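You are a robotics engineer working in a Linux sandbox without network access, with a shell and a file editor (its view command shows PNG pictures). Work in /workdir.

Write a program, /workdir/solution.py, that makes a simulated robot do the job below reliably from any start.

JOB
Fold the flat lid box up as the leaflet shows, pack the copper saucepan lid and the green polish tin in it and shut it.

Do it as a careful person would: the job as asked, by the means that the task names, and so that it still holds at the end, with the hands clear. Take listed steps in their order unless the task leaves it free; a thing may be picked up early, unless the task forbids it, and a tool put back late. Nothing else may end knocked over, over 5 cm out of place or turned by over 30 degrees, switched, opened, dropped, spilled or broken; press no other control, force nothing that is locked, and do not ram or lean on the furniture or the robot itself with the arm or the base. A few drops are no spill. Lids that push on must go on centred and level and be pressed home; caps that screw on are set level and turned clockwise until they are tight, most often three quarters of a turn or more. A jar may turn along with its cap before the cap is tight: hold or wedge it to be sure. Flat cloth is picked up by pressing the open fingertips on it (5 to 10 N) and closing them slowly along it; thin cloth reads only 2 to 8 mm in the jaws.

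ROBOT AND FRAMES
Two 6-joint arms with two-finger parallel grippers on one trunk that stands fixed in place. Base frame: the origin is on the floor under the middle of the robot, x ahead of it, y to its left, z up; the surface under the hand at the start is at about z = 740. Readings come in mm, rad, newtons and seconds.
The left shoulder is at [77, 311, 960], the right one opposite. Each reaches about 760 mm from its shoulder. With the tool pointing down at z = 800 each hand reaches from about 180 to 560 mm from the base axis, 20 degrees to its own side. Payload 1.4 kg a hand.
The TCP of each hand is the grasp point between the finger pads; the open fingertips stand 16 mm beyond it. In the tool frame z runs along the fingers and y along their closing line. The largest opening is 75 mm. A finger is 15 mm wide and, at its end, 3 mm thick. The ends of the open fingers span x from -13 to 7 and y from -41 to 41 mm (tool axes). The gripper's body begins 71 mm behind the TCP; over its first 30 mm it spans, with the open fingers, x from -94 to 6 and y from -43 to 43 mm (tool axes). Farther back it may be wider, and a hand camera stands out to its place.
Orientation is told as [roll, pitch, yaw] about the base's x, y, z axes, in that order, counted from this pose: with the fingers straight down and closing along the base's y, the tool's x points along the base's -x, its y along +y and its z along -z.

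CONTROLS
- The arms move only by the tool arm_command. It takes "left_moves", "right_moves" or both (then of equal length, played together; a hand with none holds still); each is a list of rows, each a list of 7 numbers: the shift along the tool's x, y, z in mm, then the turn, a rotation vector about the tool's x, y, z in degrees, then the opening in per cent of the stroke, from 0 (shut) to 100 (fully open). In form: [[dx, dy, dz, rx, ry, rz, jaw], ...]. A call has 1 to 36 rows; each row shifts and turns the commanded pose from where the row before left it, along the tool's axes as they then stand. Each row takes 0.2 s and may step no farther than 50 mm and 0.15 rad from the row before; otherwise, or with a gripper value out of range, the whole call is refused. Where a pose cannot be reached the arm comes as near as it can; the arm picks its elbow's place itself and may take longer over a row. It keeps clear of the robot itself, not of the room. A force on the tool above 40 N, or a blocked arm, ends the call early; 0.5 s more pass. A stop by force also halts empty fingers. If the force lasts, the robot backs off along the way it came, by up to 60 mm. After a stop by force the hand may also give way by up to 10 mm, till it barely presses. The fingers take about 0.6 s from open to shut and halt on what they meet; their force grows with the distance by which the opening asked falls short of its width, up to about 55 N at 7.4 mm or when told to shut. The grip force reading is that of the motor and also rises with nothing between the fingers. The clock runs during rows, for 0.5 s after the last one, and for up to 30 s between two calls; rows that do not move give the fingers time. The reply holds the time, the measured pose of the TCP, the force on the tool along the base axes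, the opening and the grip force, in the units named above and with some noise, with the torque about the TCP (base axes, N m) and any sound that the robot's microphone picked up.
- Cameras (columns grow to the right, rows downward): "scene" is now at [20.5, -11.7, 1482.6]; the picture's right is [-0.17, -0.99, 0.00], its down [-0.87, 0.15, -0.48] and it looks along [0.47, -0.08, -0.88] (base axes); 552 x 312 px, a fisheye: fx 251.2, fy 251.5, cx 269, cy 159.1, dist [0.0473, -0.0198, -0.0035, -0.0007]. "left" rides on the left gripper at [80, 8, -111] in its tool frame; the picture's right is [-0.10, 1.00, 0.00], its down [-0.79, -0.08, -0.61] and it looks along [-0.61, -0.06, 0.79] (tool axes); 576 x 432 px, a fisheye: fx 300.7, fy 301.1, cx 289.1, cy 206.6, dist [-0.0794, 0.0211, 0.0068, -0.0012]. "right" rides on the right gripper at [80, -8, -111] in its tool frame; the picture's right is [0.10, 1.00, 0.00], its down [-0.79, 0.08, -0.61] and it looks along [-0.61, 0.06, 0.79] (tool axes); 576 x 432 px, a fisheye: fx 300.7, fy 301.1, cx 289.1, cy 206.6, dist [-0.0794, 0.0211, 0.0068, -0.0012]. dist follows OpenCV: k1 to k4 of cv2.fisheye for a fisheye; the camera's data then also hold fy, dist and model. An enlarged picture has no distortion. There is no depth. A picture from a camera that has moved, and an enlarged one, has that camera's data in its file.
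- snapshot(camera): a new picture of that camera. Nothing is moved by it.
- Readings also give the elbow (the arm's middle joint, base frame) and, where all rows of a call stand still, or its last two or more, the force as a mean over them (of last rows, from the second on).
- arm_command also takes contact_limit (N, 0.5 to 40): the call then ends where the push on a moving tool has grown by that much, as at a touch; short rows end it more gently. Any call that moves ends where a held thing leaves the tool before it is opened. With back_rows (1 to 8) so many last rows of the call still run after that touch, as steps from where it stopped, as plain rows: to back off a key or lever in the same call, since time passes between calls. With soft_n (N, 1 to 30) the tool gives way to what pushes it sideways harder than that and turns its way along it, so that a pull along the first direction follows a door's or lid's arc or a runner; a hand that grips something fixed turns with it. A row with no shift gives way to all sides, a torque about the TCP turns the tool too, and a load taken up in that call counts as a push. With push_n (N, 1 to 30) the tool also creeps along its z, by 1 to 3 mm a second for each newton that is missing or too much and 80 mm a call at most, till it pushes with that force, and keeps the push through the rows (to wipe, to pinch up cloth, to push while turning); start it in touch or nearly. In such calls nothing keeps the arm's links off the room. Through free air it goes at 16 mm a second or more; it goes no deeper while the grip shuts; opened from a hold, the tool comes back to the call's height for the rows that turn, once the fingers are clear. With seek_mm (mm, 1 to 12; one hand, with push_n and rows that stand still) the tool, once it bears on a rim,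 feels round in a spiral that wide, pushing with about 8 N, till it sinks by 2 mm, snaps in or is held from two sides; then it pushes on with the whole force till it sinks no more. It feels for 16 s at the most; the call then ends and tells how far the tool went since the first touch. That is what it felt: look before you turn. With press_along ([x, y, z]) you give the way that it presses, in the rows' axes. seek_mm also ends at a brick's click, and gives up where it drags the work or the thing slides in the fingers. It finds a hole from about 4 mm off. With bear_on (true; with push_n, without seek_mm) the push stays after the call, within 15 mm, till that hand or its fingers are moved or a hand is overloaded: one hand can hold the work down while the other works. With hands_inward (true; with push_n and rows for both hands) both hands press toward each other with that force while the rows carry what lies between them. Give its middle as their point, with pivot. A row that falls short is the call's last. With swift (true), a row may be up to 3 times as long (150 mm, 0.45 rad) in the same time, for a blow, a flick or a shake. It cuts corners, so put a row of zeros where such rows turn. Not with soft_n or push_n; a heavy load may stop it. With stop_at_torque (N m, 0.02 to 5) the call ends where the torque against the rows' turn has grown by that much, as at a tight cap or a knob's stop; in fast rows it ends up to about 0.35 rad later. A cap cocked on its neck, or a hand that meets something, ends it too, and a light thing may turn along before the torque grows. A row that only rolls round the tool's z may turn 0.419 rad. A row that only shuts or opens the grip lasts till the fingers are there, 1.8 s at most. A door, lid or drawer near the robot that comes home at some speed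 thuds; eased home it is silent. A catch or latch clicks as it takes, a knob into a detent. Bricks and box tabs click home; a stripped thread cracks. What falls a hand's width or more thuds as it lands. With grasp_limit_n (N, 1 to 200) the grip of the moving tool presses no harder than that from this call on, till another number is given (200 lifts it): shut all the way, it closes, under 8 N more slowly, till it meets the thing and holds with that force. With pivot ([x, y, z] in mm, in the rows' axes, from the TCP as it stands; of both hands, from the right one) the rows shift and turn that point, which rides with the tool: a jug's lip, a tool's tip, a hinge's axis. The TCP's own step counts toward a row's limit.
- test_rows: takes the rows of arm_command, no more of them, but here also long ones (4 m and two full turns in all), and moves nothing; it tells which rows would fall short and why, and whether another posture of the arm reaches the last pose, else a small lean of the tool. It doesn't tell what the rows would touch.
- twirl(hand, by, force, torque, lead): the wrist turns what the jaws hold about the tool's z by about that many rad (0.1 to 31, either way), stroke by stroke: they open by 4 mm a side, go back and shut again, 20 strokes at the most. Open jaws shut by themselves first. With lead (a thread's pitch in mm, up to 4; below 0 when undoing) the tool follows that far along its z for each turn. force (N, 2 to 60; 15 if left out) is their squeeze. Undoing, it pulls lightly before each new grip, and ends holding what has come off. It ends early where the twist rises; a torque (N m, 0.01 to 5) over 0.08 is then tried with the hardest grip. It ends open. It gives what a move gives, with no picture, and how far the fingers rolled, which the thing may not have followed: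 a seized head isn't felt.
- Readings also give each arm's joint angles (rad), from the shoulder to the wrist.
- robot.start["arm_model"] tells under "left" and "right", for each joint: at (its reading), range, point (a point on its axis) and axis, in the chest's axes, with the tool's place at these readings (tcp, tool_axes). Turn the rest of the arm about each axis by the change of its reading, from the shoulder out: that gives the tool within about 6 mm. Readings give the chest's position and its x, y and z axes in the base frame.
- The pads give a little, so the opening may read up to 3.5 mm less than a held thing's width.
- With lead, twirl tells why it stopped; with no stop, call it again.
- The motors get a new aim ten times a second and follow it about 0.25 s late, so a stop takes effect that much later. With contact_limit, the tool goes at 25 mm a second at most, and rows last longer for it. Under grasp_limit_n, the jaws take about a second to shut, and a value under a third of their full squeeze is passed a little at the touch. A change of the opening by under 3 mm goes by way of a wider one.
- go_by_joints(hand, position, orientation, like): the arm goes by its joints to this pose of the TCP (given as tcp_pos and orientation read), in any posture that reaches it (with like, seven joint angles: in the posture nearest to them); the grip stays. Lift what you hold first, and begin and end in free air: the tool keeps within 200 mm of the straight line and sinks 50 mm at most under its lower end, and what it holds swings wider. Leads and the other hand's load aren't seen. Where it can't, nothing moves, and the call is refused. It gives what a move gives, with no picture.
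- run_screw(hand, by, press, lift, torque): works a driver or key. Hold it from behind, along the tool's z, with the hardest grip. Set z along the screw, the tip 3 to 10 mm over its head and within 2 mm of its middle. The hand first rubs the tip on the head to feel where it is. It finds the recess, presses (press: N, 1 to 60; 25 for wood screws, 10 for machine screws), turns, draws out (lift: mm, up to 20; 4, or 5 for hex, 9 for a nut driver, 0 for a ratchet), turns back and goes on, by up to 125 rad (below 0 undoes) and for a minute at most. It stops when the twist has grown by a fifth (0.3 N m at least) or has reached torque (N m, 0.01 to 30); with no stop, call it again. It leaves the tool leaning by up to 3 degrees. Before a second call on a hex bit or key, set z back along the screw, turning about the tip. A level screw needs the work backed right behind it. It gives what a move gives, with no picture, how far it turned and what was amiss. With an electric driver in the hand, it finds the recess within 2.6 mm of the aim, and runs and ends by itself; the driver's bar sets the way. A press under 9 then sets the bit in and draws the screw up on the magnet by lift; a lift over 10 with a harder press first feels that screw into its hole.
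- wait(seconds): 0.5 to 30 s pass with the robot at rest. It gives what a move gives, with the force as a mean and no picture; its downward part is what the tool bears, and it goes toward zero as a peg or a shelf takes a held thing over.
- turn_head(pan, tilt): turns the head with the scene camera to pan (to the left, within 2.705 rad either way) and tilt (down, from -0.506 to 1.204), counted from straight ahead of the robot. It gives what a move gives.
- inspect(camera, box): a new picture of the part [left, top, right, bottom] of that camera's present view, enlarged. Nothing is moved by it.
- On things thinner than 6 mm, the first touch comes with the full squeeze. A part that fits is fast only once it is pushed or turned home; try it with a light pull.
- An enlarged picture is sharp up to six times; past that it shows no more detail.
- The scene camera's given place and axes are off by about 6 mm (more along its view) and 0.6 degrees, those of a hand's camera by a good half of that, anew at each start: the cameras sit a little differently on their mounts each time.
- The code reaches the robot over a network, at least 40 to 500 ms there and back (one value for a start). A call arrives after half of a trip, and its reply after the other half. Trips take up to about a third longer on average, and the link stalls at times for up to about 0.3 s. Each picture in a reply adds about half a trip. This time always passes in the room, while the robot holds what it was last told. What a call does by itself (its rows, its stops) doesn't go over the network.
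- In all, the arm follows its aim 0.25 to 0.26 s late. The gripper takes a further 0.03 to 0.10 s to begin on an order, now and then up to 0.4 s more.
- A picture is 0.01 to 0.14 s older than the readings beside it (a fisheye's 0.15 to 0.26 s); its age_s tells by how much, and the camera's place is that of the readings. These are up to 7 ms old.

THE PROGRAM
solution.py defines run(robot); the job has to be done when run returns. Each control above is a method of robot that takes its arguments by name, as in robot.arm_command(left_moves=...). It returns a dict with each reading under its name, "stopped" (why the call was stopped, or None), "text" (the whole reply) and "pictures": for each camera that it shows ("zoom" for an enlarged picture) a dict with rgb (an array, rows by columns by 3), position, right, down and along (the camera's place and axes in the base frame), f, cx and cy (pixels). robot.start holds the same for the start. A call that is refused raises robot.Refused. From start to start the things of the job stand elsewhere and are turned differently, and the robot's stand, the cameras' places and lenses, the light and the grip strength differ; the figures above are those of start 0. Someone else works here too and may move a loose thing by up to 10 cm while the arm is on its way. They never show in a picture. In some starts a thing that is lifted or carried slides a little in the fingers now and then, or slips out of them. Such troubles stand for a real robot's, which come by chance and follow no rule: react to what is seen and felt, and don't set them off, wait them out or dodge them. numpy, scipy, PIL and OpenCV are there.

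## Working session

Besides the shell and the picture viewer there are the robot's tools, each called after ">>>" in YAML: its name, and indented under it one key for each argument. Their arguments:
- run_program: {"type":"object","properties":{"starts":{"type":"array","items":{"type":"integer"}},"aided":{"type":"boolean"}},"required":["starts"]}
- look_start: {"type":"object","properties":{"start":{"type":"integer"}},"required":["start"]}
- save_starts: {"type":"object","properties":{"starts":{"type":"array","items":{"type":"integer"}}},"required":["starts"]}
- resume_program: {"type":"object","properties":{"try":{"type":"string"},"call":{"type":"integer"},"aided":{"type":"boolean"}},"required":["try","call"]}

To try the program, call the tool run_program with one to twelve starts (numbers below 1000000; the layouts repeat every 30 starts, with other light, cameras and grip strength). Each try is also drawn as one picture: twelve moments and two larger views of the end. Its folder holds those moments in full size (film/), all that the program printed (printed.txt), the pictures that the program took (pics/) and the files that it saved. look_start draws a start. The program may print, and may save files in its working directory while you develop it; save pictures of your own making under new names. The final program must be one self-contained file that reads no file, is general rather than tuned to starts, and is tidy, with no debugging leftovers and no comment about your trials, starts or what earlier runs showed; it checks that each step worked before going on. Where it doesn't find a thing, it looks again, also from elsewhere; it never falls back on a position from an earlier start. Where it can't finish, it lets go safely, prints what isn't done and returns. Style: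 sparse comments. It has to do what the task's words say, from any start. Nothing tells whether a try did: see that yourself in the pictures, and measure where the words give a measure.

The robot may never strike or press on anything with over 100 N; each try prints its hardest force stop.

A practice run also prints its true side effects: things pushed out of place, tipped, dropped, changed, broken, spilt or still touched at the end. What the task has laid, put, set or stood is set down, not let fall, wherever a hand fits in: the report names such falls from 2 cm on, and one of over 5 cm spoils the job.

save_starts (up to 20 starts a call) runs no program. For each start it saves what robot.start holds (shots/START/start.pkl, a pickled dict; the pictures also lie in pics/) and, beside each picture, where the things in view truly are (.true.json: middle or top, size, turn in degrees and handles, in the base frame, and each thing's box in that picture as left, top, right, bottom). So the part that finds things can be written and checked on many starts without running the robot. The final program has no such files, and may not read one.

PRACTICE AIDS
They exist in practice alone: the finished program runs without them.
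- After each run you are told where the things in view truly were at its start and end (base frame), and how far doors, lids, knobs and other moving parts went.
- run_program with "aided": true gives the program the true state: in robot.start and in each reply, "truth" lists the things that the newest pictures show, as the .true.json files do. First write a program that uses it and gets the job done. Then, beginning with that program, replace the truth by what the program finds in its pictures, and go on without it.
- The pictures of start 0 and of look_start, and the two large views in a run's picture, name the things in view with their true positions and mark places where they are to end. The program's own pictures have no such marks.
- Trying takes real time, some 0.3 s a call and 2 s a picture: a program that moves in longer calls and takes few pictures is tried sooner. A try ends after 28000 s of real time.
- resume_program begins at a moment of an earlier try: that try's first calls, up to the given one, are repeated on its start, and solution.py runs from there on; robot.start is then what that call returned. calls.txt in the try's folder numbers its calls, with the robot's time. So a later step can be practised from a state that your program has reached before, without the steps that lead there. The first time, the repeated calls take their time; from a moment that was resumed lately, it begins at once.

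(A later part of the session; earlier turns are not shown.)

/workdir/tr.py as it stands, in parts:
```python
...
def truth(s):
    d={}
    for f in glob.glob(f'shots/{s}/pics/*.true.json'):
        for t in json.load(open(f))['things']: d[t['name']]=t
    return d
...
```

```bash
cd /workdir && cat src/ways.py src/job0.py src/job1.py
```

```text
SIGN = {'left': -1, 'right': 1}
OTHER = {'left': 'right', 'right': 'left'}


def sin(degrees):
    return math.sin(math.radians(degrees))


def cos(degrees):
    return math.cos(math.radians(degrees))


def frame(x, z):
    return np.column_stack([x, np.cross(z, x), z])


# Way points in the frame of the box: (tip, axes, opening in mm[, force[, its offset from the tip]]).
def in_room(place, hand, tip, axes, opening, force=None, offset=0 * Z):
    R = turn(Z, place[2])
    point = vec(*place[:2], TABLE) + R @ tip, R @ axes, opening / 0.75
    return point if force is None else pushing(hand, point, R @ force, R @ offset)


def ease(points):
    """How far (about mm) the hands stay from the ends of their reach, the trunk and each other."""
    room, balls = [], []
    for hand, (tip, axes, jaw) in points.items():
        q, spare = inverse(hand, tip - axes @ TIP, axes)
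        balls.append(arm_balls(hand, tip, axes, jaw))
        near = balls[-1][:104]
        trunk = np.hypot(np.maximum(near[:, 0] - 145, 0), np.maximum(near[:, 2] - 893, 0)) - near[:, 3]
        room += [spare, 120 * np.minimum(q - LIMITS[:, 0], LIMITS[:, 1] - q).min(), trunk.min() - 15]
    return min(room + [gap(*balls) - 10] if len(balls) > 1 else room)


def pinch_point(edge, out, axes, roll, width=75, lift=0, press=0, opening=75):
    S = turn(np.cross(out, Z), roll)
    inner = vec(*edge, 3 + lift + 3 * sin(roll)) - min(68.5, width) * out
    return inner + S @ out * width / 2, S @ axes, opening, -press * Z - 2 * (roll > 0) * out, -S @ out * width / 2


def stroke_point(s, v, axes, angle, opening=75, radius=55.5, lift=0, push=0, bend=0):
    S, along, across = turn(Y, 3 * s), vec(s * cos(angle), 0, sin(angle)), vec(-s * sin(angle), 0, cos(angle))
    half = S @ X * s * opening / 2
    return vec(s * 101.5, v, 1.5 + lift) + radius * along - half, S @ axes, opening, bend * across - push * along, half


def ear_point(s, t, angle, radius=44, lift=0, bend=0):
    """The outer, open finger low on an ear."""
    along, across = vec(-s * sin(angle), t * cos(angle), 0), vec(-s * cos(angle), -t * sin(angle), 0)
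    axes = turn(Y, s * np.interp(angle, (60, 130), (6, -12))) @ tool(-90 * t, 40, 90 * t)
    half = -37.5 * s * axes[:, 1] * -t
    return vec(s * 103.5, t * 83.3, 19 + lift) + radius * along - (1.4 + 5.5 * sin(max(angle, 0))) * across - half, axes, 75, bend * across, half


def wall_point(u, angle, radius, lean, lift=0, push=0, bend=0):
    """The lower, open finger under the front wall."""
    axes = tool(0, lean, -90)
    half = -37.5 * axes[:, 1]
    return vec(u, -86.6 - radius * cos(angle), 2.5 + lift + radius * sin(angle)) - half, axes, 75, vec(0, push + bend * sin(angle), bend * cos(angle)), half


def roll_point(u, angle, lean, opening=0, radius=38, bend=0):
    """The finger nearer the box on the inner wall, which is turned over by `angle`."""
    axes, along, across = tool(0, lean, -90), vec(0, sin(angle), cos(angle)), vec(0, cos(angle), -sin(angle))
    half = opening / 2 * axes[:, 1]
    return vec(u, -86.6 + 6.7 * sin(angle / 2), 56.6 + 6.7 * cos(angle / 2)) + radius * along - 1.4 * across - half, axes, opening, bend * across, half


def side_grip(hand, s, v, lean, opening=0, lift=0, press=0):
    g = SIGN[hand]
    return vec(s * (101.5 + opening / 6), v, 24 + lift), tool(90 * g, lean, -90 * g), opening, -press * Z


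def wall_grip(u, opening=0, lift=0, tilt=0):
    S = turn(X, tilt)
    return vec(u, -88, lift) + S @ vec(0, 4.8, 24), S @ tool(0), opening


def ray(degrees):
    return vec(0, cos(degrees), sin(degrees))


def on_lid(back, lid, along, inward=0):
    return vec(0, 86.6, 1.5) + 55 * ray(back) + along * ray(back + lid) + inward * ray(back + lid + 90)


def flap_grip(back, lid, flap, opening=0, out=0):
    d = ray(back + lid + flap)
    return on_lid(back, lid, 163.1) + (20 + out) * d, frame(-X, -d), opening


def wing_grip(back, lid, s, angle, opening=0, out=0):
    a = ray(back + lid)
    S, slant = turn(a, -s * angle), 5 if s > 0 else 28
    d = S @ (cos(slant) * a + s * sin(slant) * X)
    return on_lid(back, lid, 120) + s * 97.2 * X + S @ X * s * 28 + out * d, S @ turn(ray(back + lid + 90), -s * slant) @ frame(-X, -a), opening


def wing_squeeze(back, lid, s, angle, opening=None, out=0):
    """One pad on the wing's edge, the other finger behind the lid."""
    a, n = ray(back + lid), ray(back + lid + 90)
    roll = np.interp(angle, (55, 90, 150), (42, 35, 5))
    edge = on_lid(back, lid, 122 + out, 47 * sin(angle)) + s * (97.2 + 47 * cos(angle)) * X
    across = cos(roll) * n + s * sin(roll) * X
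    width = min(75, (47 * sin(angle) + 3) / cos(roll) + (8 if s > 0 else 45) * math.tan(math.radians(roll)))
    axes = turn(a, s * roll) @ frame(-X, -a)
    return edge - width / 2 * across + 5 * axes[:, 0], axes, width if opening is None else opening


class Job:
    def __init__(self, robot):
        self.robot = robot
        self.arms = Arms(robot)
        self.eyes = Eyes(robot, self.arms)

    def park(self, *hands, jaw=100):
        self.arms.play(**{h: [(vec(270, -470 * SIGN[h], 930), tool(-20 * SIGN[h]), jaw)] for h in hands})

    def survey(self):
        self.park(*HANDS)
        self.robot.turn_head(pan=0.1, tilt=1.1)
        score, place = find_flat(self.eyes.look('scene'))
        cam = self.eyes.zoom(flat_outline(*place)[0])
        x, support = fit_flat(cam, place, vec(5, 5, 8, 0.5, 0.5, 0.5, 50, 50, 20), (20, 12, 6, 3, 3))
        self.eyes.mount['scene'], self.place = x[:6], place + x[6:]
        say('blank', round(score, 2), place, self.place, support, x[:6])

    def find_blank(self):
        score, place = find_flat(self.eyes.look('scene'))
        cam = self.eyes.zoom(flat_outline(*place)[0])
        x, support = fit_flat(cam, place, vec(0, 0, 0, 0, 0, 0, 50, 50, 20), (20, 12, 6, 3, 3))
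        self.place = place + x[6:]
        say('blank', round(score, 2), place, self.place, support, self.robot.angles())

    def at(self, u, v, w, axes, jaw=0):
        R = turn(Z, self.place[2])
        return vec(*self.place[:2], TABLE) + R @ vec(u, v, w), R @ axes, jaw

    def calibrate(self):
        for h in HANDS:
            s, views = SIGN[h], []
            for x, y, z, yaw, lean, toward in ((-20, -70, 90, -45, 10, -130), (0, -40, 100, 0, 40, -90), (30, 0, 100, 35, 25, -140),
                                               (0, -50, 100, 90, 25, -150), (-30, -70, 90, 80, 5, -90), (-20, -30, 110, 10, 5, -130)):
                tip = vec(min(self.place[0], 430) + x, self.place[1] + s * y + (90 if h == 'left' else 0), TABLE + z)
                self.arms.play(settle=1, **{h: [(tip, tool(s * yaw, lean, s * toward), 100)]})
                views.append(self.eyes.sight_blank(h, self.place))
            views = [v for v in views if v]
            e = self.eyes.calibrate(h, views)
            say(h, len(views), round(e, 2), np.degrees(self.arms.error[h][:6]), self.arms.error[h][6:], self.eyes.mount[h])
            self.park(h)

    def go(self, **ways):
        self.arms.play(**{k: [in_room(self.place, k, *p) for p in way] if k in HANDS else way for k, way in ways.items()})
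        show(self.arms, '', *[h for h in HANDS if h in ways])

    def trim(self, hand, point, times=2, settle=0):
        """Make up for what the soft arm has given way."""
        for _ in range(times):
            miss = in_room(self.place, hand, *point[:3])[0] - self.arms.tip(hand)[0]
            self.arms.play(speed=50, settle=settle, **{hand: [self.arms.shifted(hand, np.clip(miss, (-10, -10, -4), 10))]})
            show(self.arms, 'trim', hand)

    def opening(self, hand):
        return self.arms.now[hand + '_opening']

    def hold(self, hand, u, v, axes, newtons=15):
        self.go(**{hand: [(vec(u, v, w), axes, 0) for w in (100, 20, 11, 6, 3)] + [(vec(u, v, 3), axes, 0, -Z * newtons * k) for k in (0.3, 0.6, 0.9)]})
        self.arms.press(**{hand: newtons})
        self.held = in_room(self.place, hand, vec(u, v, 3), axes, 0)

    def release(self, hand):
        p, R, j = self.held
        self.arms.play(**{hand: [(p + 3 * Z, R, j), (p + 100 * Z, R, j)]})

    def true_place(self):
        c = self.robot.truth['flat lid box']; self.place = vec(*c['centre'][:2], c['yaw'])

    def prise(self, hand, edge, out, axes, rolls):
        """Pinch a flat edge against a fingertip that presses the card down, and roll it up off the table."""
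        a = self.arms

        def point(*how, **more):
            return pinch_point(edge, out, axes, *how, **more)
        self.go(**{hand: [point(-3, lift=w) for w in (80, 20, 10, 5, 1)] + [point(-3, press=n) for n in (5, 10, 15)]})
        before = a.aim(hand)[0][2]
        a.press(**{hand: 18})
        sunk = a.aim(hand)[0][2] - before
        for roll in rolls:
            self.go(settle=1, grasp_limit_n=13, **{hand: [point(-3, 70, sunk, 15, 0)]})
            width = self.opening(hand)
            self.go(**{hand: [point(r, width, sunk, 15, 0) for r in np.linspace(0, roll, 8)]})
            self.go(settle=8, **{hand: [point(roll, width, sunk, 15, 0)]})
            self.go(**{hand: [point(roll, 75, sunk, 10), point(-3, 75, 1), point(-3, 75, sunk, 8), point(-3, 75, sunk, 15)]})
        self.go(grasp_limit_n=200, **{hand: [point(-3, lift=3), point(-3, lift=80)]})

    def fold_side(self, s, hand):
        g = SIGN[hand]
        self.prise(hand, (157 * s, -45 * g), s * X, tool(90 * g, 4, -90 * g), (14, 18))
        self.true_place()

        def point(*how, **more):
            return stroke_point(s, -55 * g, tool(90 * g, 12, -90 * g), *how, **more)
        self.go(**{hand: [point(0, radius=64, lift=80)]})
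        self.hold(OTHER[hand], -20 * s, 65 * g, tool(-80 * g, 25, 90 * g))
        self.go(**{hand: [point(0, radius=64, lift=w) for w in (20, 8, 3, 1)] + [point(0, lift=0), point(0, lift=0, push=5)]})
        self.go(**{hand: [point(t, push=5.5, bend=t / 10) for t in (4, 8, 14, 20, 28, 35)]
                   + [point(50, 60, 54, push=3, bend=3.5), point(70, 40, 50, bend=4), point(90, 22, 46, bend=4.5)]})
        self.go(**{hand: [point(t, 22, 43, 1.5, bend=t / 22) for t in (105, 120, 135)]})
        self.trim(hand, point(140, 22, 42, 1.5), 3, 4)
        self.go(**{hand: [point(90, 22, 48), point(65, 22, 62), point(65, 22, 62, 45)]})
        self.release(OTHER[hand])
        self.park(OTHER[hand])

    def fold_ears(self, t, hand):
        self.park(OTHER[hand])
        self.go(**{hand: [ear_point(1, t, -28, 50, 70)]})
        self.hold(OTHER[hand], 0, -50 * t, tool(90 * t, 30, -90 * t))
        for s in (1, -1):
            def point(*how, **more):
                return ear_point(s, t, *how, **more)
            self.go(speed=120, **{hand: [point(-28, 50, 70), point(-28, 50)] + [point(a, bend=a / 70) for a in (0, 25)]})
            self.go(speed=120, **{hand: [point(a, bend=a / 70) for a in (50, 75, 100)]})
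            self.go(speed=120, **{hand: [point(a, bend=a / 70) for a in (115, 125)]})
            self.trim(hand, point(135), 2, 7)
            self.go(**{hand: [point(100), point(60), point(60, lift=70)]})
        self.release(OTHER[hand])

    def raise_front(self, u=20, s=-1):
        hand = 'right'

        def grip(*how):
            return side_grip('left', s, 30, 32, *how)
        self.go(left=[grip(50, 70), grip(50)], right=[wall_point(u, 0, 132, 50, 60), wall_point(u, 0, 132, 50, 12)])
        self.go(left=[grip(0)], settle=2)
        self.go(left=[grip(0, 30)], right=[wall_point(u, 0, 132, 50, w) for w in (6, 3)])
        self.trim(hand, wall_point(u, 0, 132, 50, 2), 1)
        self.go(speed=60, right=[wall_point(u, 0, 104, 50, 2, 1)])
        self.go(speed=40, left=[grip(0, 3), grip(0, 0, 6), grip(0, 0, 12)])
        self.go(speed=80, **{hand: [wall_point(u, a, r, lean, 0, 1, b) for a, r, lean, b in ((8, 96, 50, 1), (18, 80, 50, 2), (30, 60, 50, 3), (42, 48, 45, 3.5))]})
        self.go(speed=80, **{hand: [wall_point(u, a, 47, lean, 0, 0, b) for a, lean, b in ((60, 38, 4), (75, 30, 4.5), (90, 25, 5))]})
        self.trim(hand, wall_point(u, 90, 47, 25), 2, 5)
        self.go(**{hand: [wall_point(u, 65, 55, 25), wall_point(u, 45, 70, 35), wall_point(u, 50, 135, 35)]})

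    def roll_front(self, u=20):
        hand = 'right'
        self.go(**{hand: [(vec(u, -200, 110), tool(0, 35, -90), 0), (vec(u, -195, 65), tool(0, 35, -90), 0)]})
        self.go(speed=80, **{hand: [(vec(u, -150, 68), tool(0, 35, -90), 0), (vec(u, -120, 85), tool(0, 30, -90), 0), roll_point(u, 0, 25, 0, 32, 2)]})
        self.go(speed=80, **{hand: [roll_point(u, a, 25 - a / 8, 0, 34, 2 + a / 35) for a in (25, 50, 75)]})
        self.trim(hand, roll_point(u, 75, 15, 0, 34), 1)
        self.robot.snapshot(camera='right')
        self.go(speed=50, **{hand: [roll_point(u, 75, 15 * (1 - k), 75 * k, 34, 4) for k in (0.2, 0.4, 0.6, 0.8, 1)]})
        self.go(speed=50, **{hand: [roll_point(u, a, 0, 75, 36, 4.5) for a in (90, 105, 120)]})
        self.trim(hand, roll_point(u, 125, 0, 75, 38), 1)
        self.robot.snapshot(camera='right')
        self.go(left=[side_grip('left', -1, 30, 32, *k) for k in ((0,), (50,), (50, 70))])
        self.park('left')
        mark(self, 'straddle')
        for o, w in ((55, 30), (35, 24), (20, 22), (0, 22)):
            self.go(speed=30, **{hand: [(vec(u, -83.2, w), tool(0), o)]})
        self.robot.snapshot(camera='right')
        self.go(**{hand: [(vec(u, -83.2, 22), tool(0), 50)]})
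        self.go(**{hand: [(vec(u, -83.2, 110), tool(0), 75)]})

    def press_front(self):
        axes = tool(90, 10, -90)
        self.go(right=[(vec(0, -81, w), axes, 0) for w in (110, 75, 65, 60)] + [(vec(0, -81, 58), axes, 0, -n * Z) for n in (4, 8)])
        self.go(right=[(vec(0, -81, 58), axes, 0, -n * Z) for n in (12, 16)])
        self.go(right=[(vec(0, -81, w), axes, 0) for w in (62, 100)])

    def true_lid(self):
        self.eyes.look('scene')
        return [self.robot.truth['flat lid box ' + n]['now'] for n in ('back wall', 'lid')]

    def raise_lid(self):
        self.go(right=[wall_grip(0, 50, 70), wall_grip(0, 50)], left=[flap_grip(22, 0, -5, 75, 90)])
        self.go(right=[wall_grip(0)], settle=2)
        self.go(right=[wall_grip(0, 0, 4, 0), wall_grip(0, 0, 4, 17)], settle=3)
        self.true_lid(); say(self.robot.angles(), self.robot.truth['flat lid box lid flap']['centre'])
        self.go(speed=100, left=[flap_grip(22, 0, -5, 75, 0)])
        self.go(right=[wall_grip(0, 0, 4, 0), wall_grip(0)])
        self.go(left=[flap_grip(22, 0, -5)], settle=2)
        self.go(left=[flap_grip(b, l, 0) for b, l in ((28, 10), (36, 20), (46, 28), (56, 36), (66, 44))], settle=15)
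        self.go(left=[flap_grip(b, l, 0) for b, l in ((56, 36), (46, 28), (34, 20))])
        self.go(left=[flap_grip(34, 20, 0, 75), flap_grip(34, 20, 0, 75, 50)])

    def fold_wing(self, s):
        lid = self.true_lid()
        self.go(left=[wing_grip(*lid, s, 0, 75, 110), wing_grip(*lid, s, 0, 75)])
        self.go(left=[wing_grip(*lid, s, 0)], settle=2)
        self.go(left=[wing_grip(*lid, s, a) for a in (25, 50, 75, 100)], settle=15)
        self.go(left=[wing_grip(*lid, s, 75), wing_grip(*lid, s, 55), wing_grip(*lid, s, 55, 20), wing_grip(*lid, s, 55, 20, 110)])
        lid = self.true_lid()
        self.go(left=[wing_squeeze(*lid, s, 48, 75, 110), wing_squeeze(*lid, s, 48, 75)])
        self.robot.snapshot(camera='left')
        for a in ((60, 75, 90), (105, 120), (135, 150)):
            self.bear(speed=60, left=[wing_squeeze(*lid, s, k) for k in a])
        self.bear(left=[wing_squeeze(*lid, s, 150, 10)], settle=15)
        self.robot.snapshot(camera='left')
        self.bear(left=[wing_squeeze(*lid, s, 110, 75), wing_squeeze(*lid, s, 110, 75, 110)])

    def bear(self, **ways):
        for _ in range(4):
            try:
                return self.go(**ways)
            except Stopped as why:
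                if 'left the tool' not in str(why):
                    raise
                ways = {k: way[-1:] if k in HANDS else way for k, way in ways.items()}
```

```bash
cd /workdir && cat src/vis.py src/eye.py; cat exp.py plan.py f2.py mk.sh last.sh
```

```text
class Camera:
    def __init__(self, picture):
        self.rgb = np.asarray(picture['rgb'])
        self.p = np.array(picture['position'], float)
        self.R = Rot.from_matrix(np.column_stack([picture[k] for k in ('right', 'down', 'along')])).as_matrix()
        self.f = vec(picture['f'], picture.get('fy', picture['f']))
        self.c = vec(picture['cx'], picture['cy'])
        self.k = np.array(picture['dist']) if picture.get('model') == 'fisheye' else None

    def bend(self, t):
        return t * (1 + np.polyval([*self.k[::-1], 0], t * t))

    def project(self, P):
        d = (P - self.p) @ self.R
        if self.k is None:
            return self.c + self.f * d[..., :2] / np.maximum(d[..., 2:], 1e-3)
        r = np.hypot(d[..., :1], d[..., 1:2]) + 1e-9
        return self.c + self.f * d[..., :2] * self.bend(np.minimum(np.arctan2(r, d[..., 2:]), 1.5)) / r

    def rays(self, px):
        d = (np.asarray(px, float) - self.c) / self.f
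        if self.k is not None:
            r = np.linalg.norm(d, axis=-1, keepdims=True) + 1e-9
            t = np.linspace(0, 1.45, 300)
            d = d * np.tan(np.interp(r, self.bend(t), t)) / r
        return np.concatenate([d, np.ones_like(d[..., :1])], -1) @ self.R.T

    def on_level(self, px, z):
        d = self.rays(px)
        return self.p + d * (z - self.p[2]) / d[..., 2:]

    def inside(self, px, margin=3):
        ok = ((px > margin) & (px < vec(*self.rgb.shape[1::-1]) - 1 - margin)).all(-1)
        return ok if self.k is None else ok & (np.linalg.norm((px - self.c) / self.f, axis=-1) < 0.97)


def sample(image, px):
    px = np.asarray(px, np.float32)
    flat = px.reshape(-1, px.shape[-2], 2)
    out = cv2.remap(image, flat[..., 0], flat[..., 1], cv2.INTER_LINEAR, borderMode=cv2.BORDER_REPLICATE)
    return out.reshape(px.shape[:-1] + image.shape[2:])


def mirrored(half):
    return half + [(-u, v) for u, v in half[::-1]]


def blank_panels():
    """name: (parent, point on the crease, direction away from it, outline); u runs across the blank, v toward the lid."""
    panels = {
        'base': (None, (0, 0), (0, 1), mirrored([(101.5, -86.6), (101.5, 86.6)])),
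        'front': ('base', (0, -86.6), (0, -1), mirrored([(103, -141.7), (103, -86.6)])),
        'top': ('front', (0, -141.7), (0, -1), mirrored([(99.3, -148.4), (99.5, -141.7)])),
        'inner': ('top', (0, -148.4), (0, -1), mirrored([(38.5, -202.3), (41, -205), (71.5, -205), (74, -202.3), (96.3, -202.3), (99.3, -148.4)])),
        'back': ('base', (0, 86.6), (0, 1), mirrored([(101.5, 86.6), (101.5, 141.6)])),
        'lid': ('back', (0, 141.6), (0, 1), mirrored([(97.2, 141.6), (97.2, 304.7)])),
        'flap': ('lid', (0, 304.7), (0, 1), mirrored([(92.5, 304.7), (81, 351.7)])),
    }
    for s, tag in ((1, '+'), (-1, '-')):
        def at(points, t=1):
            return [(s * u, t * v) for u, v in points][::s * t]
        ear = [(104.3, 83.3), (155.3, 83.3), (155.3, 123.5), (145, 143.3), (104.3, 143.3)]
        wing = [(97.2, 148), (106, 150), (116, 156.5), (125.5, 167), (135, 181.5), (144.3, 199.5), (144.3, 280), (97.2, 298)]
        panels['side' + tag] = ('base', (s * 101.5, 0), (s, 0), at([(101.5, -83.3), (157, -83.3), (157, 83.3), (101.5, 83.3)]))
        panels['front ear' + tag] = ('side' + tag, (s * 130, -83.3), (0, -1), at(ear, -1))
        panels['back ear' + tag] = ('side' + tag, (s * 130, 83.3), (0, 1), at(ear))
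        panels['wing' + tag] = ('lid', (s * 97.2, 223), (s, 0), at(wing))
    return panels


PANELS = blank_panels()
HALF = 1.4


def free_edges(step=6.0):
    """For each panel, points on its cut edges and their outward normals."""
    edges = {}
    for name, (_, _, _, outline) in PANELS.items():
        rows = []
        for a, b in zip(np.array(outline, float), np.roll(outline, -1, 0)):
            n = round(np.linalg.norm(b - a) / step)
            out = unit([b[1] - a[1], a[0] - b[0]])
            for t in (np.arange(n) + 0.5) / max(n, 1):
                p = a + t * (b - a)
                if all(cv2.pointPolygonTest(np.float32(o[3]), tuple(map(float, p + 5 * out)), True) < -0.5 for o in PANELS.values()):
                    rows.append([*p, 0, *out, 0])
        edges[name] = np.array(rows).reshape(-1, 6)
    return edges


EDGES = free_edges()


def cardness(rgb):
    c = rgb.astype(np.float32)
    return (c[..., 0] - c[..., 2]) / (c.sum(-1) + 150)


FLAT = np.vstack(list(EDGES.values()))


def flat_outline(x, y, yaw):
    R = turn(Z, yaw)
    return FLAT[:, :3] @ R.T + vec(x, y, TABLE + 2 * HALF), FLAT[:, 3:] @ R.T


def image_normals(cam, P, along, out):
    px = cam.project(P)
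    t = cam.project(P + along) - px
    n = t[:, ::-1] * vec(1, -1) / (np.linalg.norm(t, axis=1, keepdims=True) + 1e-9)
    return px, n * np.where(((cam.project(P + out) - px) * n).sum(1, keepdims=True) < 0, -1, 1)


def fit_flat(cam, place, spread, reaches):
    """Fit the flat blank's outline by moving the camera (first six of `spread`) and the blank (last three)."""
    p0, R0, K = cam.p, cam.R, cardness(cam.rgb)

    def outline(x):
        x = x * spread
        cam.p, cam.R = p0 + R0 @ x[:3], R0 @ spin(np.radians(x[3:6]))
        return flat_outline(*(place + x[6:]))

    def residuals(x):
        return np.r_[((cam.project(outline(x)[0][ok]) - hit[ok]) * n[ok]).sum(1) * 6 / reach, 0.5 * x]

    x = np.zeros(9)
    for reach in reaches:
        P, N = outline(x)
        px, n = image_normals(cam, P, np.cross(Z, N), N)
        blur = 0.6 + reach / 20
        soft = cv2.GaussianBlur(K, (0, 0), blur)
        line = px[:, None] + np.linspace(-reach, reach, 61)[:, None] * n[:, None]
        step = sample(soft, line - 1.5 * blur * n[:, None]) - sample(soft, line + 1.5 * blur * n[:, None])
        step *= (sample(cam.hidden, line) == 0) & cam.inside(line)
        best = step.argmax(1)
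        hit = line[np.arange(len(P)), best]
        ok = (step.max(1) > 0.04) & (best % 60 > 0) & cam.inside(px) & (sample(cam.hidden, px) == 0)
        x = least_squares(residuals, x, loss='cauchy').x
    return x * spread, int((abs(residuals(x)[:-9]) < 1.5).sum())


def find_flat(cam):
    """Rough place and yaw of the flat blank from a view of the whole table."""
    gx, gy = np.meshgrid(np.arange(-250, 1100, 5), np.arange(-750, 750, 5), indexing='ij')
    px = cam.project(np.stack([gx, gy, 0 * gx + TABLE], -1))
    K = sample(cardness(cam.rgb), px)
    seen = cam.inside(px) & (gx > 190) & (sample(cam.hidden, px) == 0)
    K = np.clip((K - np.median(K[seen & (gx < 900) & (abs(gy) < 550)]) - 0.06) / 0.03, -1, 1) * seen
    best = (-1, None)
    for yaw in range(-180, 180, 3):
        shape = np.zeros((161, 161), np.uint8)
        for _, _, _, outline in PANELS.values():
            cv2.fillPoly(shape, [np.int32(np.round(np.array(outline) @ turn(Z, yaw)[1::-1, :2].T / 5 + 80))], 1)
        mask = 2 * shape.astype(np.float32) - cv2.dilate(shape, np.ones((9, 9), np.uint8))
        _, score, _, (j, i) = cv2.minMaxLoc(cv2.matchTemplate(K.astype(np.float32), mask / np.float32(shape.sum()), cv2.TM_CCORR))
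        if score > best[0]:
            best = score, vec(gx[i + 80, 0], gy[0, j + 80], yaw)
    return best


def fingertip_pixels(cam):
    """The two open fingertips in a hand camera that is posed in tool axes."""
    grey = cam.rgb.astype(np.float32).mean(2)
    found = []
    for corner in TIP_CORNERS:
        grid = np.stack(np.meshgrid(np.arange(-25, 25, 0.25), np.arange(-28, 30, 0.25)), -1) + cam.project(corner)
        patch = sample(grey, grid)
        light, dark = np.median(patch[:40]), np.percentile(patch[-40:], 10)
        count, labels, stats, _ = cv2.connectedComponentsWithStats(np.uint8(patch < 0.6 * light + 0.4 * dark))
        if count < 2 or light < 2 * dark or np.ptp(np.percentile(patch[:40], [2, 98])) > 0.4 * light:
            found.append([np.nan] * 2)
            continue
        ys, xs = np.nonzero(labels == 1 + stats[1:, 4].argmax())
        found.append(grid[0, 0] + vec(xs[ys < ys.min() + 10].mean(), ys.min()) / 4 if ys.min() > 8 else [np.nan] * 2)
    return found


TIP_CORNERS = np.array([[7.0, -39, 16], [7.0, 39, 16]])


def mounted(cam, error):
    cam.p, cam.R = cam.p + cam.R @ error[:3], cam.R @ spin(np.radians(error[3:6]))
    return cam


class Eyes:
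    """Hands out pictures whose camera poses are corrected, with the robot's own parts masked."""

    def __init__(self, robot, arms):
        self.robot, self.arms = robot, arms
        self.mount = {name: np.zeros(6) for name in ('scene', *HANDS)}
        self.wide = None

    def correct(self, name, picture):
        cam = mounted(Camera(picture), self.mount[name])
        if name in HANDS:
            p, R = pose_of(self.arms.now, name)
            tp, tR = true_pose(name, p, R, self.arms.error[name])
            cam.p, cam.R = tp + tR @ R.T @ (cam.p - p), tR @ R.T @ cam.R
        cam.hidden = np.zeros(cam.rgb.shape[:2], np.uint8)
        for h in HANDS:
            balls = arm_balls(h, *self.arms.tip(h), self.arms.now[h + '_opening'] / 0.75)
            ring = np.array([math.cos(a) * cam.R[:, 0] + math.sin(a) * cam.R[:, 1] for a in np.arange(12) * math.pi / 6])
            for part in BALL_GROUPS[:3] if h == name else BALL_GROUPS:
                rim = (balls[part, None, :3] + (balls[part, None, 3:] + 4) * ring).reshape(-1, 3)
                rim = rim[(rim - cam.p) @ cam.R[:, 2] > 20]
                if len(rim) > 2:
                    cv2.fillConvexPoly(cam.hidden, cv2.convexHull(np.int32(np.clip(cam.project(rim), -9000, 9000))), 255)
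        return cam

    def look(self, name):
        self.picture = self.robot.snapshot(camera=name)['pictures'][name]
        cam = self.correct(name, self.picture)
        if name == 'scene':
            self.wide = cam
        return cam

    def zoom(self, points, margin=8):
        px = self.wide.project(points)
        box = np.clip(np.r_[px.min(0) - margin, px.max(0) + margin], 0, self.wide.rgb.shape[1::-1] * 2)
        return self.correct('scene', self.robot.inspect(camera='scene', box=[int(b) for b in box])['pictures']['zoom'])

    def sight_blank(self, hand, place):
        """One calibration view: the read TCP pose, the camera in tool axes, and its pose as the blank tells it."""
        cam = self.look(hand)
        _, support = fit_flat(cam, place, vec(10, 10, 10, 4, 4, 4, 0, 0, 0), (45, 30, 20, 12, 6, 3, 3))
        p, R = pose_of(self.arms.now, hand)
        own = Camera(self.picture)
        own.p, own.R = R.T @ (own.p - p), R.T @ own.R
        return (p, R, own, cam) if support > 60 else None

    def calibrate(self, hand, views):
        spread = np.r_[np.radians([0.6, 0.7, 0.7, 3, 1.2, 3]), 14, 8, 6, 3.5, 3.5, 4.5, 0.35, 0.35, 0.35]
        tips = np.ma.median(np.ma.masked_invalid([fingertip_pixels(v[2]) for v in views]), 0)
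        own = views[0][2]
        p0, R0 = own.p, own.R

        def residuals(x):
            own.p, own.R = p0, R0
            mounted(own, (x * spread)[9:])
            out = []
            for p, R, _, cam in views:
                tp, tR = true_pose(hand, p, R, x * spread)
                out += [*(tp + tR @ own.p - cam.p), *np.degrees(rotvec(tR @ own.R @ cam.R.T)) * 3]
            return np.r_[out, 3 * (own.project(TIP_CORNERS) - tips).filled(0).ravel(), 0.7 * x]

        fit = least_squares(residuals, np.zeros(15))
        fit = least_squares(residuals, fit.x, loss='cauchy', f_scale=2.5)
        self.arms.error[hand], self.mount[hand] = np.split(fit.x * spread, [9])
        return float(np.median(abs(fit.fun[:6 * len(views)])))


def go(job, a, robot):
    job.true_place()
    hand, u = 'right', 20
    for o, w in ((55, 30), (35, 24), (20, 22), (15, 22), (0, 22), (0, 22)):
        try: job.go(speed=30, **{hand: [(vec(u, -88 + max(o, 9.5) / 2, w), tool(0), o)]})
        except Stopped: show(a, 'stop', hand)
    robot.snapshot(camera='right')
    job.go(**{hand: [(vec(u, -83.2, 22), tool(0), 50)]})
    job.go(**{hand: [(vec(u, -83.2, 110), tool(0), 75)]})
    job.park(*HANDS)
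    job.eyes.look('scene'); job.eyes.zoom(flat_outline(*job.place)[0])
    mark(job, 'rolled')
for f in ('kin','mot','vis','ways'): exec(open(f'src/{f}.py').read())
np.set_printoptions(precision=0,suppress=True,linewidth=200)
def E(place,**p): return ease({h:in_room(vec(*place),h,*w) for h,w in p.items()})
def check(place,tag='',**p):
    s=tag; B={}
    for h,w in p.items():
        tip,S,j=in_room(vec(*place),h,*w)
        q,sp=inverse(h,tip-S@TIP,S); B[h]=arm_balls(h,tip,S,j)
        m=np.minimum(q-LIMITS[:,0],LIMITS[:,1]-q)
        s+=f' {h[0]} q{np.degrees(q)} lim{np.degrees(m.min()):.0f} spare{sp:.0f} low{(B[h][70:,2]-B[h][70:,3]).min()-740:.0f} minx{(B[h][:100,0]-B[h][:100,3]).min():.0f}'
    if len(B)==2: s+=f" gap{gap(B['left'],B['right']):.0f}"
    print(s.replace('. ',' '),f'ease{E(place,**p):.0f}')
def table(f,xs=(350,380,410,440),ys=(100,50,0,-50,-100),yaws=(-20,-10,0,10,20)):
    print('  x   '+' | '.join(f'yaw{a:4d} y={ys[0]}..{ys[-1]}'.ljust(4*len(ys)+0) for a in yaws))
    for x in xs: print(x,' ',' | '.join(''.join(f'{max(-99,f((x,y,a))):4.0f}' for y in ys) for a in yaws))
exec(open('plan.py').read())
P=(403,5,-4); R=wall_grip(0); lid=(34,20)
for t,L in dict(f0=flap_grip(22,0,-5,75,90),f1=flap_grip(22,0,-5),f2=flap_grip(66,44,0),w0=wing_grip(*lid,1,0,75,110),w1=wing_grip(*lid,1,100),n0=wing_grip(*lid,-1,0,75,110),n1=wing_grip(*lid,-1,100),
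  s0=wing_squeeze(*lid,1,48,75,110),s1=wing_squeeze(*lid,-1,48,75,110),s2=wing_squeeze(*lid,-1,150),fl=flap_grip(*lid,115)).items(): check(P,t,left=L,right=R)
# usage: sh mk.sh [runs/X/state_Y.pkl ...]   (the state whose joint angles match is restored)
cat src/kin.py src/dev.py src/mot.py src/vis.py src/eye.py src/ways.py src/job0.py src/job1.py exp.py > solution.py
[ -n "$1" ] && python3 -c "
import zlib,base64,sys
print('STATE =',[base64.b64encode(zlib.compress(open(f,'rb').read())).decode() for f in sys.argv[1:]])" "$@" >> solution.py
python3 -m py_compile solution.py
# usage: sh last.sh [n_runs]
for d in $(ls -d runs/* | tail -${1:-1}); do echo $d; cat $d/out.txt; done; date
```

```bash
cd /workdir && ls runs/037_start21 runs/037_start21/pics runs/037_start21/film; cat tr.py mont.py; python3 -c "
from tr import truth
for s in range(30):
    t=truth(s); b=t['flat lid box']
    print(s,[round(x) for x in b['centre'][:2]],round(b['yaw']),{k[:14]:[round(x) for x in v['centre'][:2]] for k,v in t.items() if not k.startswith('flat lid')})
"
```

```text
runs/037_start21:
calls.txt
film
film.png
log.pkl
out.txt
pics
printed.txt
solution.py
state_end.pkl
state_rolled.pkl

runs/037_start21/film:
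00_208s.png
01_220s.png
02_220s.png
03_234s.png
04_234s.png
05_247s.png
06_247s.png
07_262s.png
08_262s.png
09_262s.png
10_262s.png
11_262s.png

runs/037_start21/pics:
181_right.json
181_right.png
186_scene.json
186_scene.png
187_zoom.json
187_zoom.png
import json,glob
def truth(s):
    d={}
    for f in glob.glob(f'shots/{s}/pics/*.true.json'):
        for t in json.load(open(f))['things']: d[t['name']]=t
    return d
if __name__=='__main__':
  import pickle
  for s in range(30):
    d=truth(s); st=pickle.load(open(f'shots/{s}/start.pkl','rb'))
    print('---',s, st['left_tcp_pos'], st['right_tcp_pos'], st['chest position'], st['head pan, tilt'])
    for n,t in d.items():
        if 'moves' not in t: print('  ',n,t.get('centre',t.get('top')),t['size'],t['yaw'],t.get('foot_top_z'))
import sys,cv2,numpy as np
def mont(fs,out,cols=3,w=None):
    ims=[cv2.imread(f) if isinstance(f,str) else f for f in fs]
    W=w or max(i.shape[1] for i in ims)
    ims=[cv2.resize(i,(W,int(i.shape[0]*W/i.shape[1])),interpolation=cv2.INTER_AREA) for i in ims]
    H=max(i.shape[0] for i in ims)
    o=np.zeros((H*((len(ims)+cols-1)//cols),W*cols,3),np.uint8)
    for k,i in enumerate(ims):
        if isinstance(fs[k],str): cv2.putText(i,fs[k].split('/')[-1][:-4],(4,14),0,0.5,(0,255,255),1)
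        o[k//cols*H:k//cols*H+i.shape[0],k%cols*W:k%cols*W+W]=i
    cv2.imwrite(out,o)
if __name__=='__main__':
    mont(sys.argv[4:],sys.argv[1],int(sys.argv[2]),int(sys.argv[3]) or None)
0 [452, -106] 11 {'copper saucepa': [599, 430], 'green polish t': [643, -286]}
1 [333, -13] -8 {'copper saucepa': [421, 488], 'green polish t': [524, -278]}
2 [457, -174] 34 {'copper saucepa': [578, 359], 'green polish t': [411, -450]}
3 [491, 97] -1 {'copper saucepa': [557, 531], 'green polish t': [393, -323]}
4 [435, 12] 16 {'copper saucepa': [413, 445], 'green polish t': [550, -381]}
5 [399, 105] 27 {'copper saucepa': [507, 529], 'green polish t': [354, -139]}
6 [364, -111] 8 {'copper saucepa': [351, 386], 'green polish t': [282, -383]}
7 [410, 31] -24 {'copper saucepa': [441, 558], 'green polish t': [308, -210]}
8 [476, 86] -11 {'copper saucepa': [428, 511], 'green polish t': [494, -330]}
9 [509, 12] 28 {'copper saucepa': [724, 340], 'green polish t': [601, -287]}
10 [429, 107] -27 {'copper saucepa': [361, 495], 'green polish t': [478, -234]}
11 [431, 17] -10 {'copper saucepa': [451, 428], 'green polish t': [602, -223]}
12 [491, 71] -1 {'copper saucepa': [427, 512], 'green polish t': [422, -285]}
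13 [326, -13] 14 {'copper saucepa': [329, 412], 'green polish t': [259, -358]}
14 [363, 100] 7 {'copper saucepa': [516, 495], 'green polish t': [385, -284]}
15 [471, -157] -17 {'copper saucepa': [429, 416], 'green polish t': [554, -455]}
16 [449, -150] 28 {'copper saucepa': [377, 382], 'green polish t': [553, -483]}
17 [412, -109] 16 {'copper saucepa': [407, 410], 'green polish t': [407, -403]}
18 [479, 108] 6 {'copper saucepa': [607, 599], 'green polish t': [436, -167]}
19 [504, -27] 33 {'copper saucepa': [455, 443], 'green polish t': [562, -337]}
20 [486, 41] 18 {'copper saucepa': [504, 495], 'green polish t': [505, -271]}
21 [379, -1] -12 {'copper saucepa': [353, 476], 'green polish t': [512, -229]}
22 [360, 1] 5 {'copper saucepa': [578, 376], 'green polish t': [387, -323]}
23 [483, 128] -11 {'copper saucepa': [396, 625], 'green polish t': [371, -277]}
24 [505, -10] 29 {'copper saucepa': [604, 366], 'green polish t': [466, -371]}
25 [478, -24] 7 {'copper saucepa': [453, 441], 'green polish t': [624, -309]}
26 [456, -29] -6 {'copper saucepa': [444, 472], 'green polish t': [592, -218]}
27 [475, -92] 33 {'copper saucepa': [475, 375], 'green polish t': [580, -361]}
28 [505, -107] 21 {'copper saucepa': [415, 317], 'green polish t': [433, -440]}
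29 [417, -74] -6 {'copper saucepa': [493, 387], 'green polish t': [474, -357]}
```

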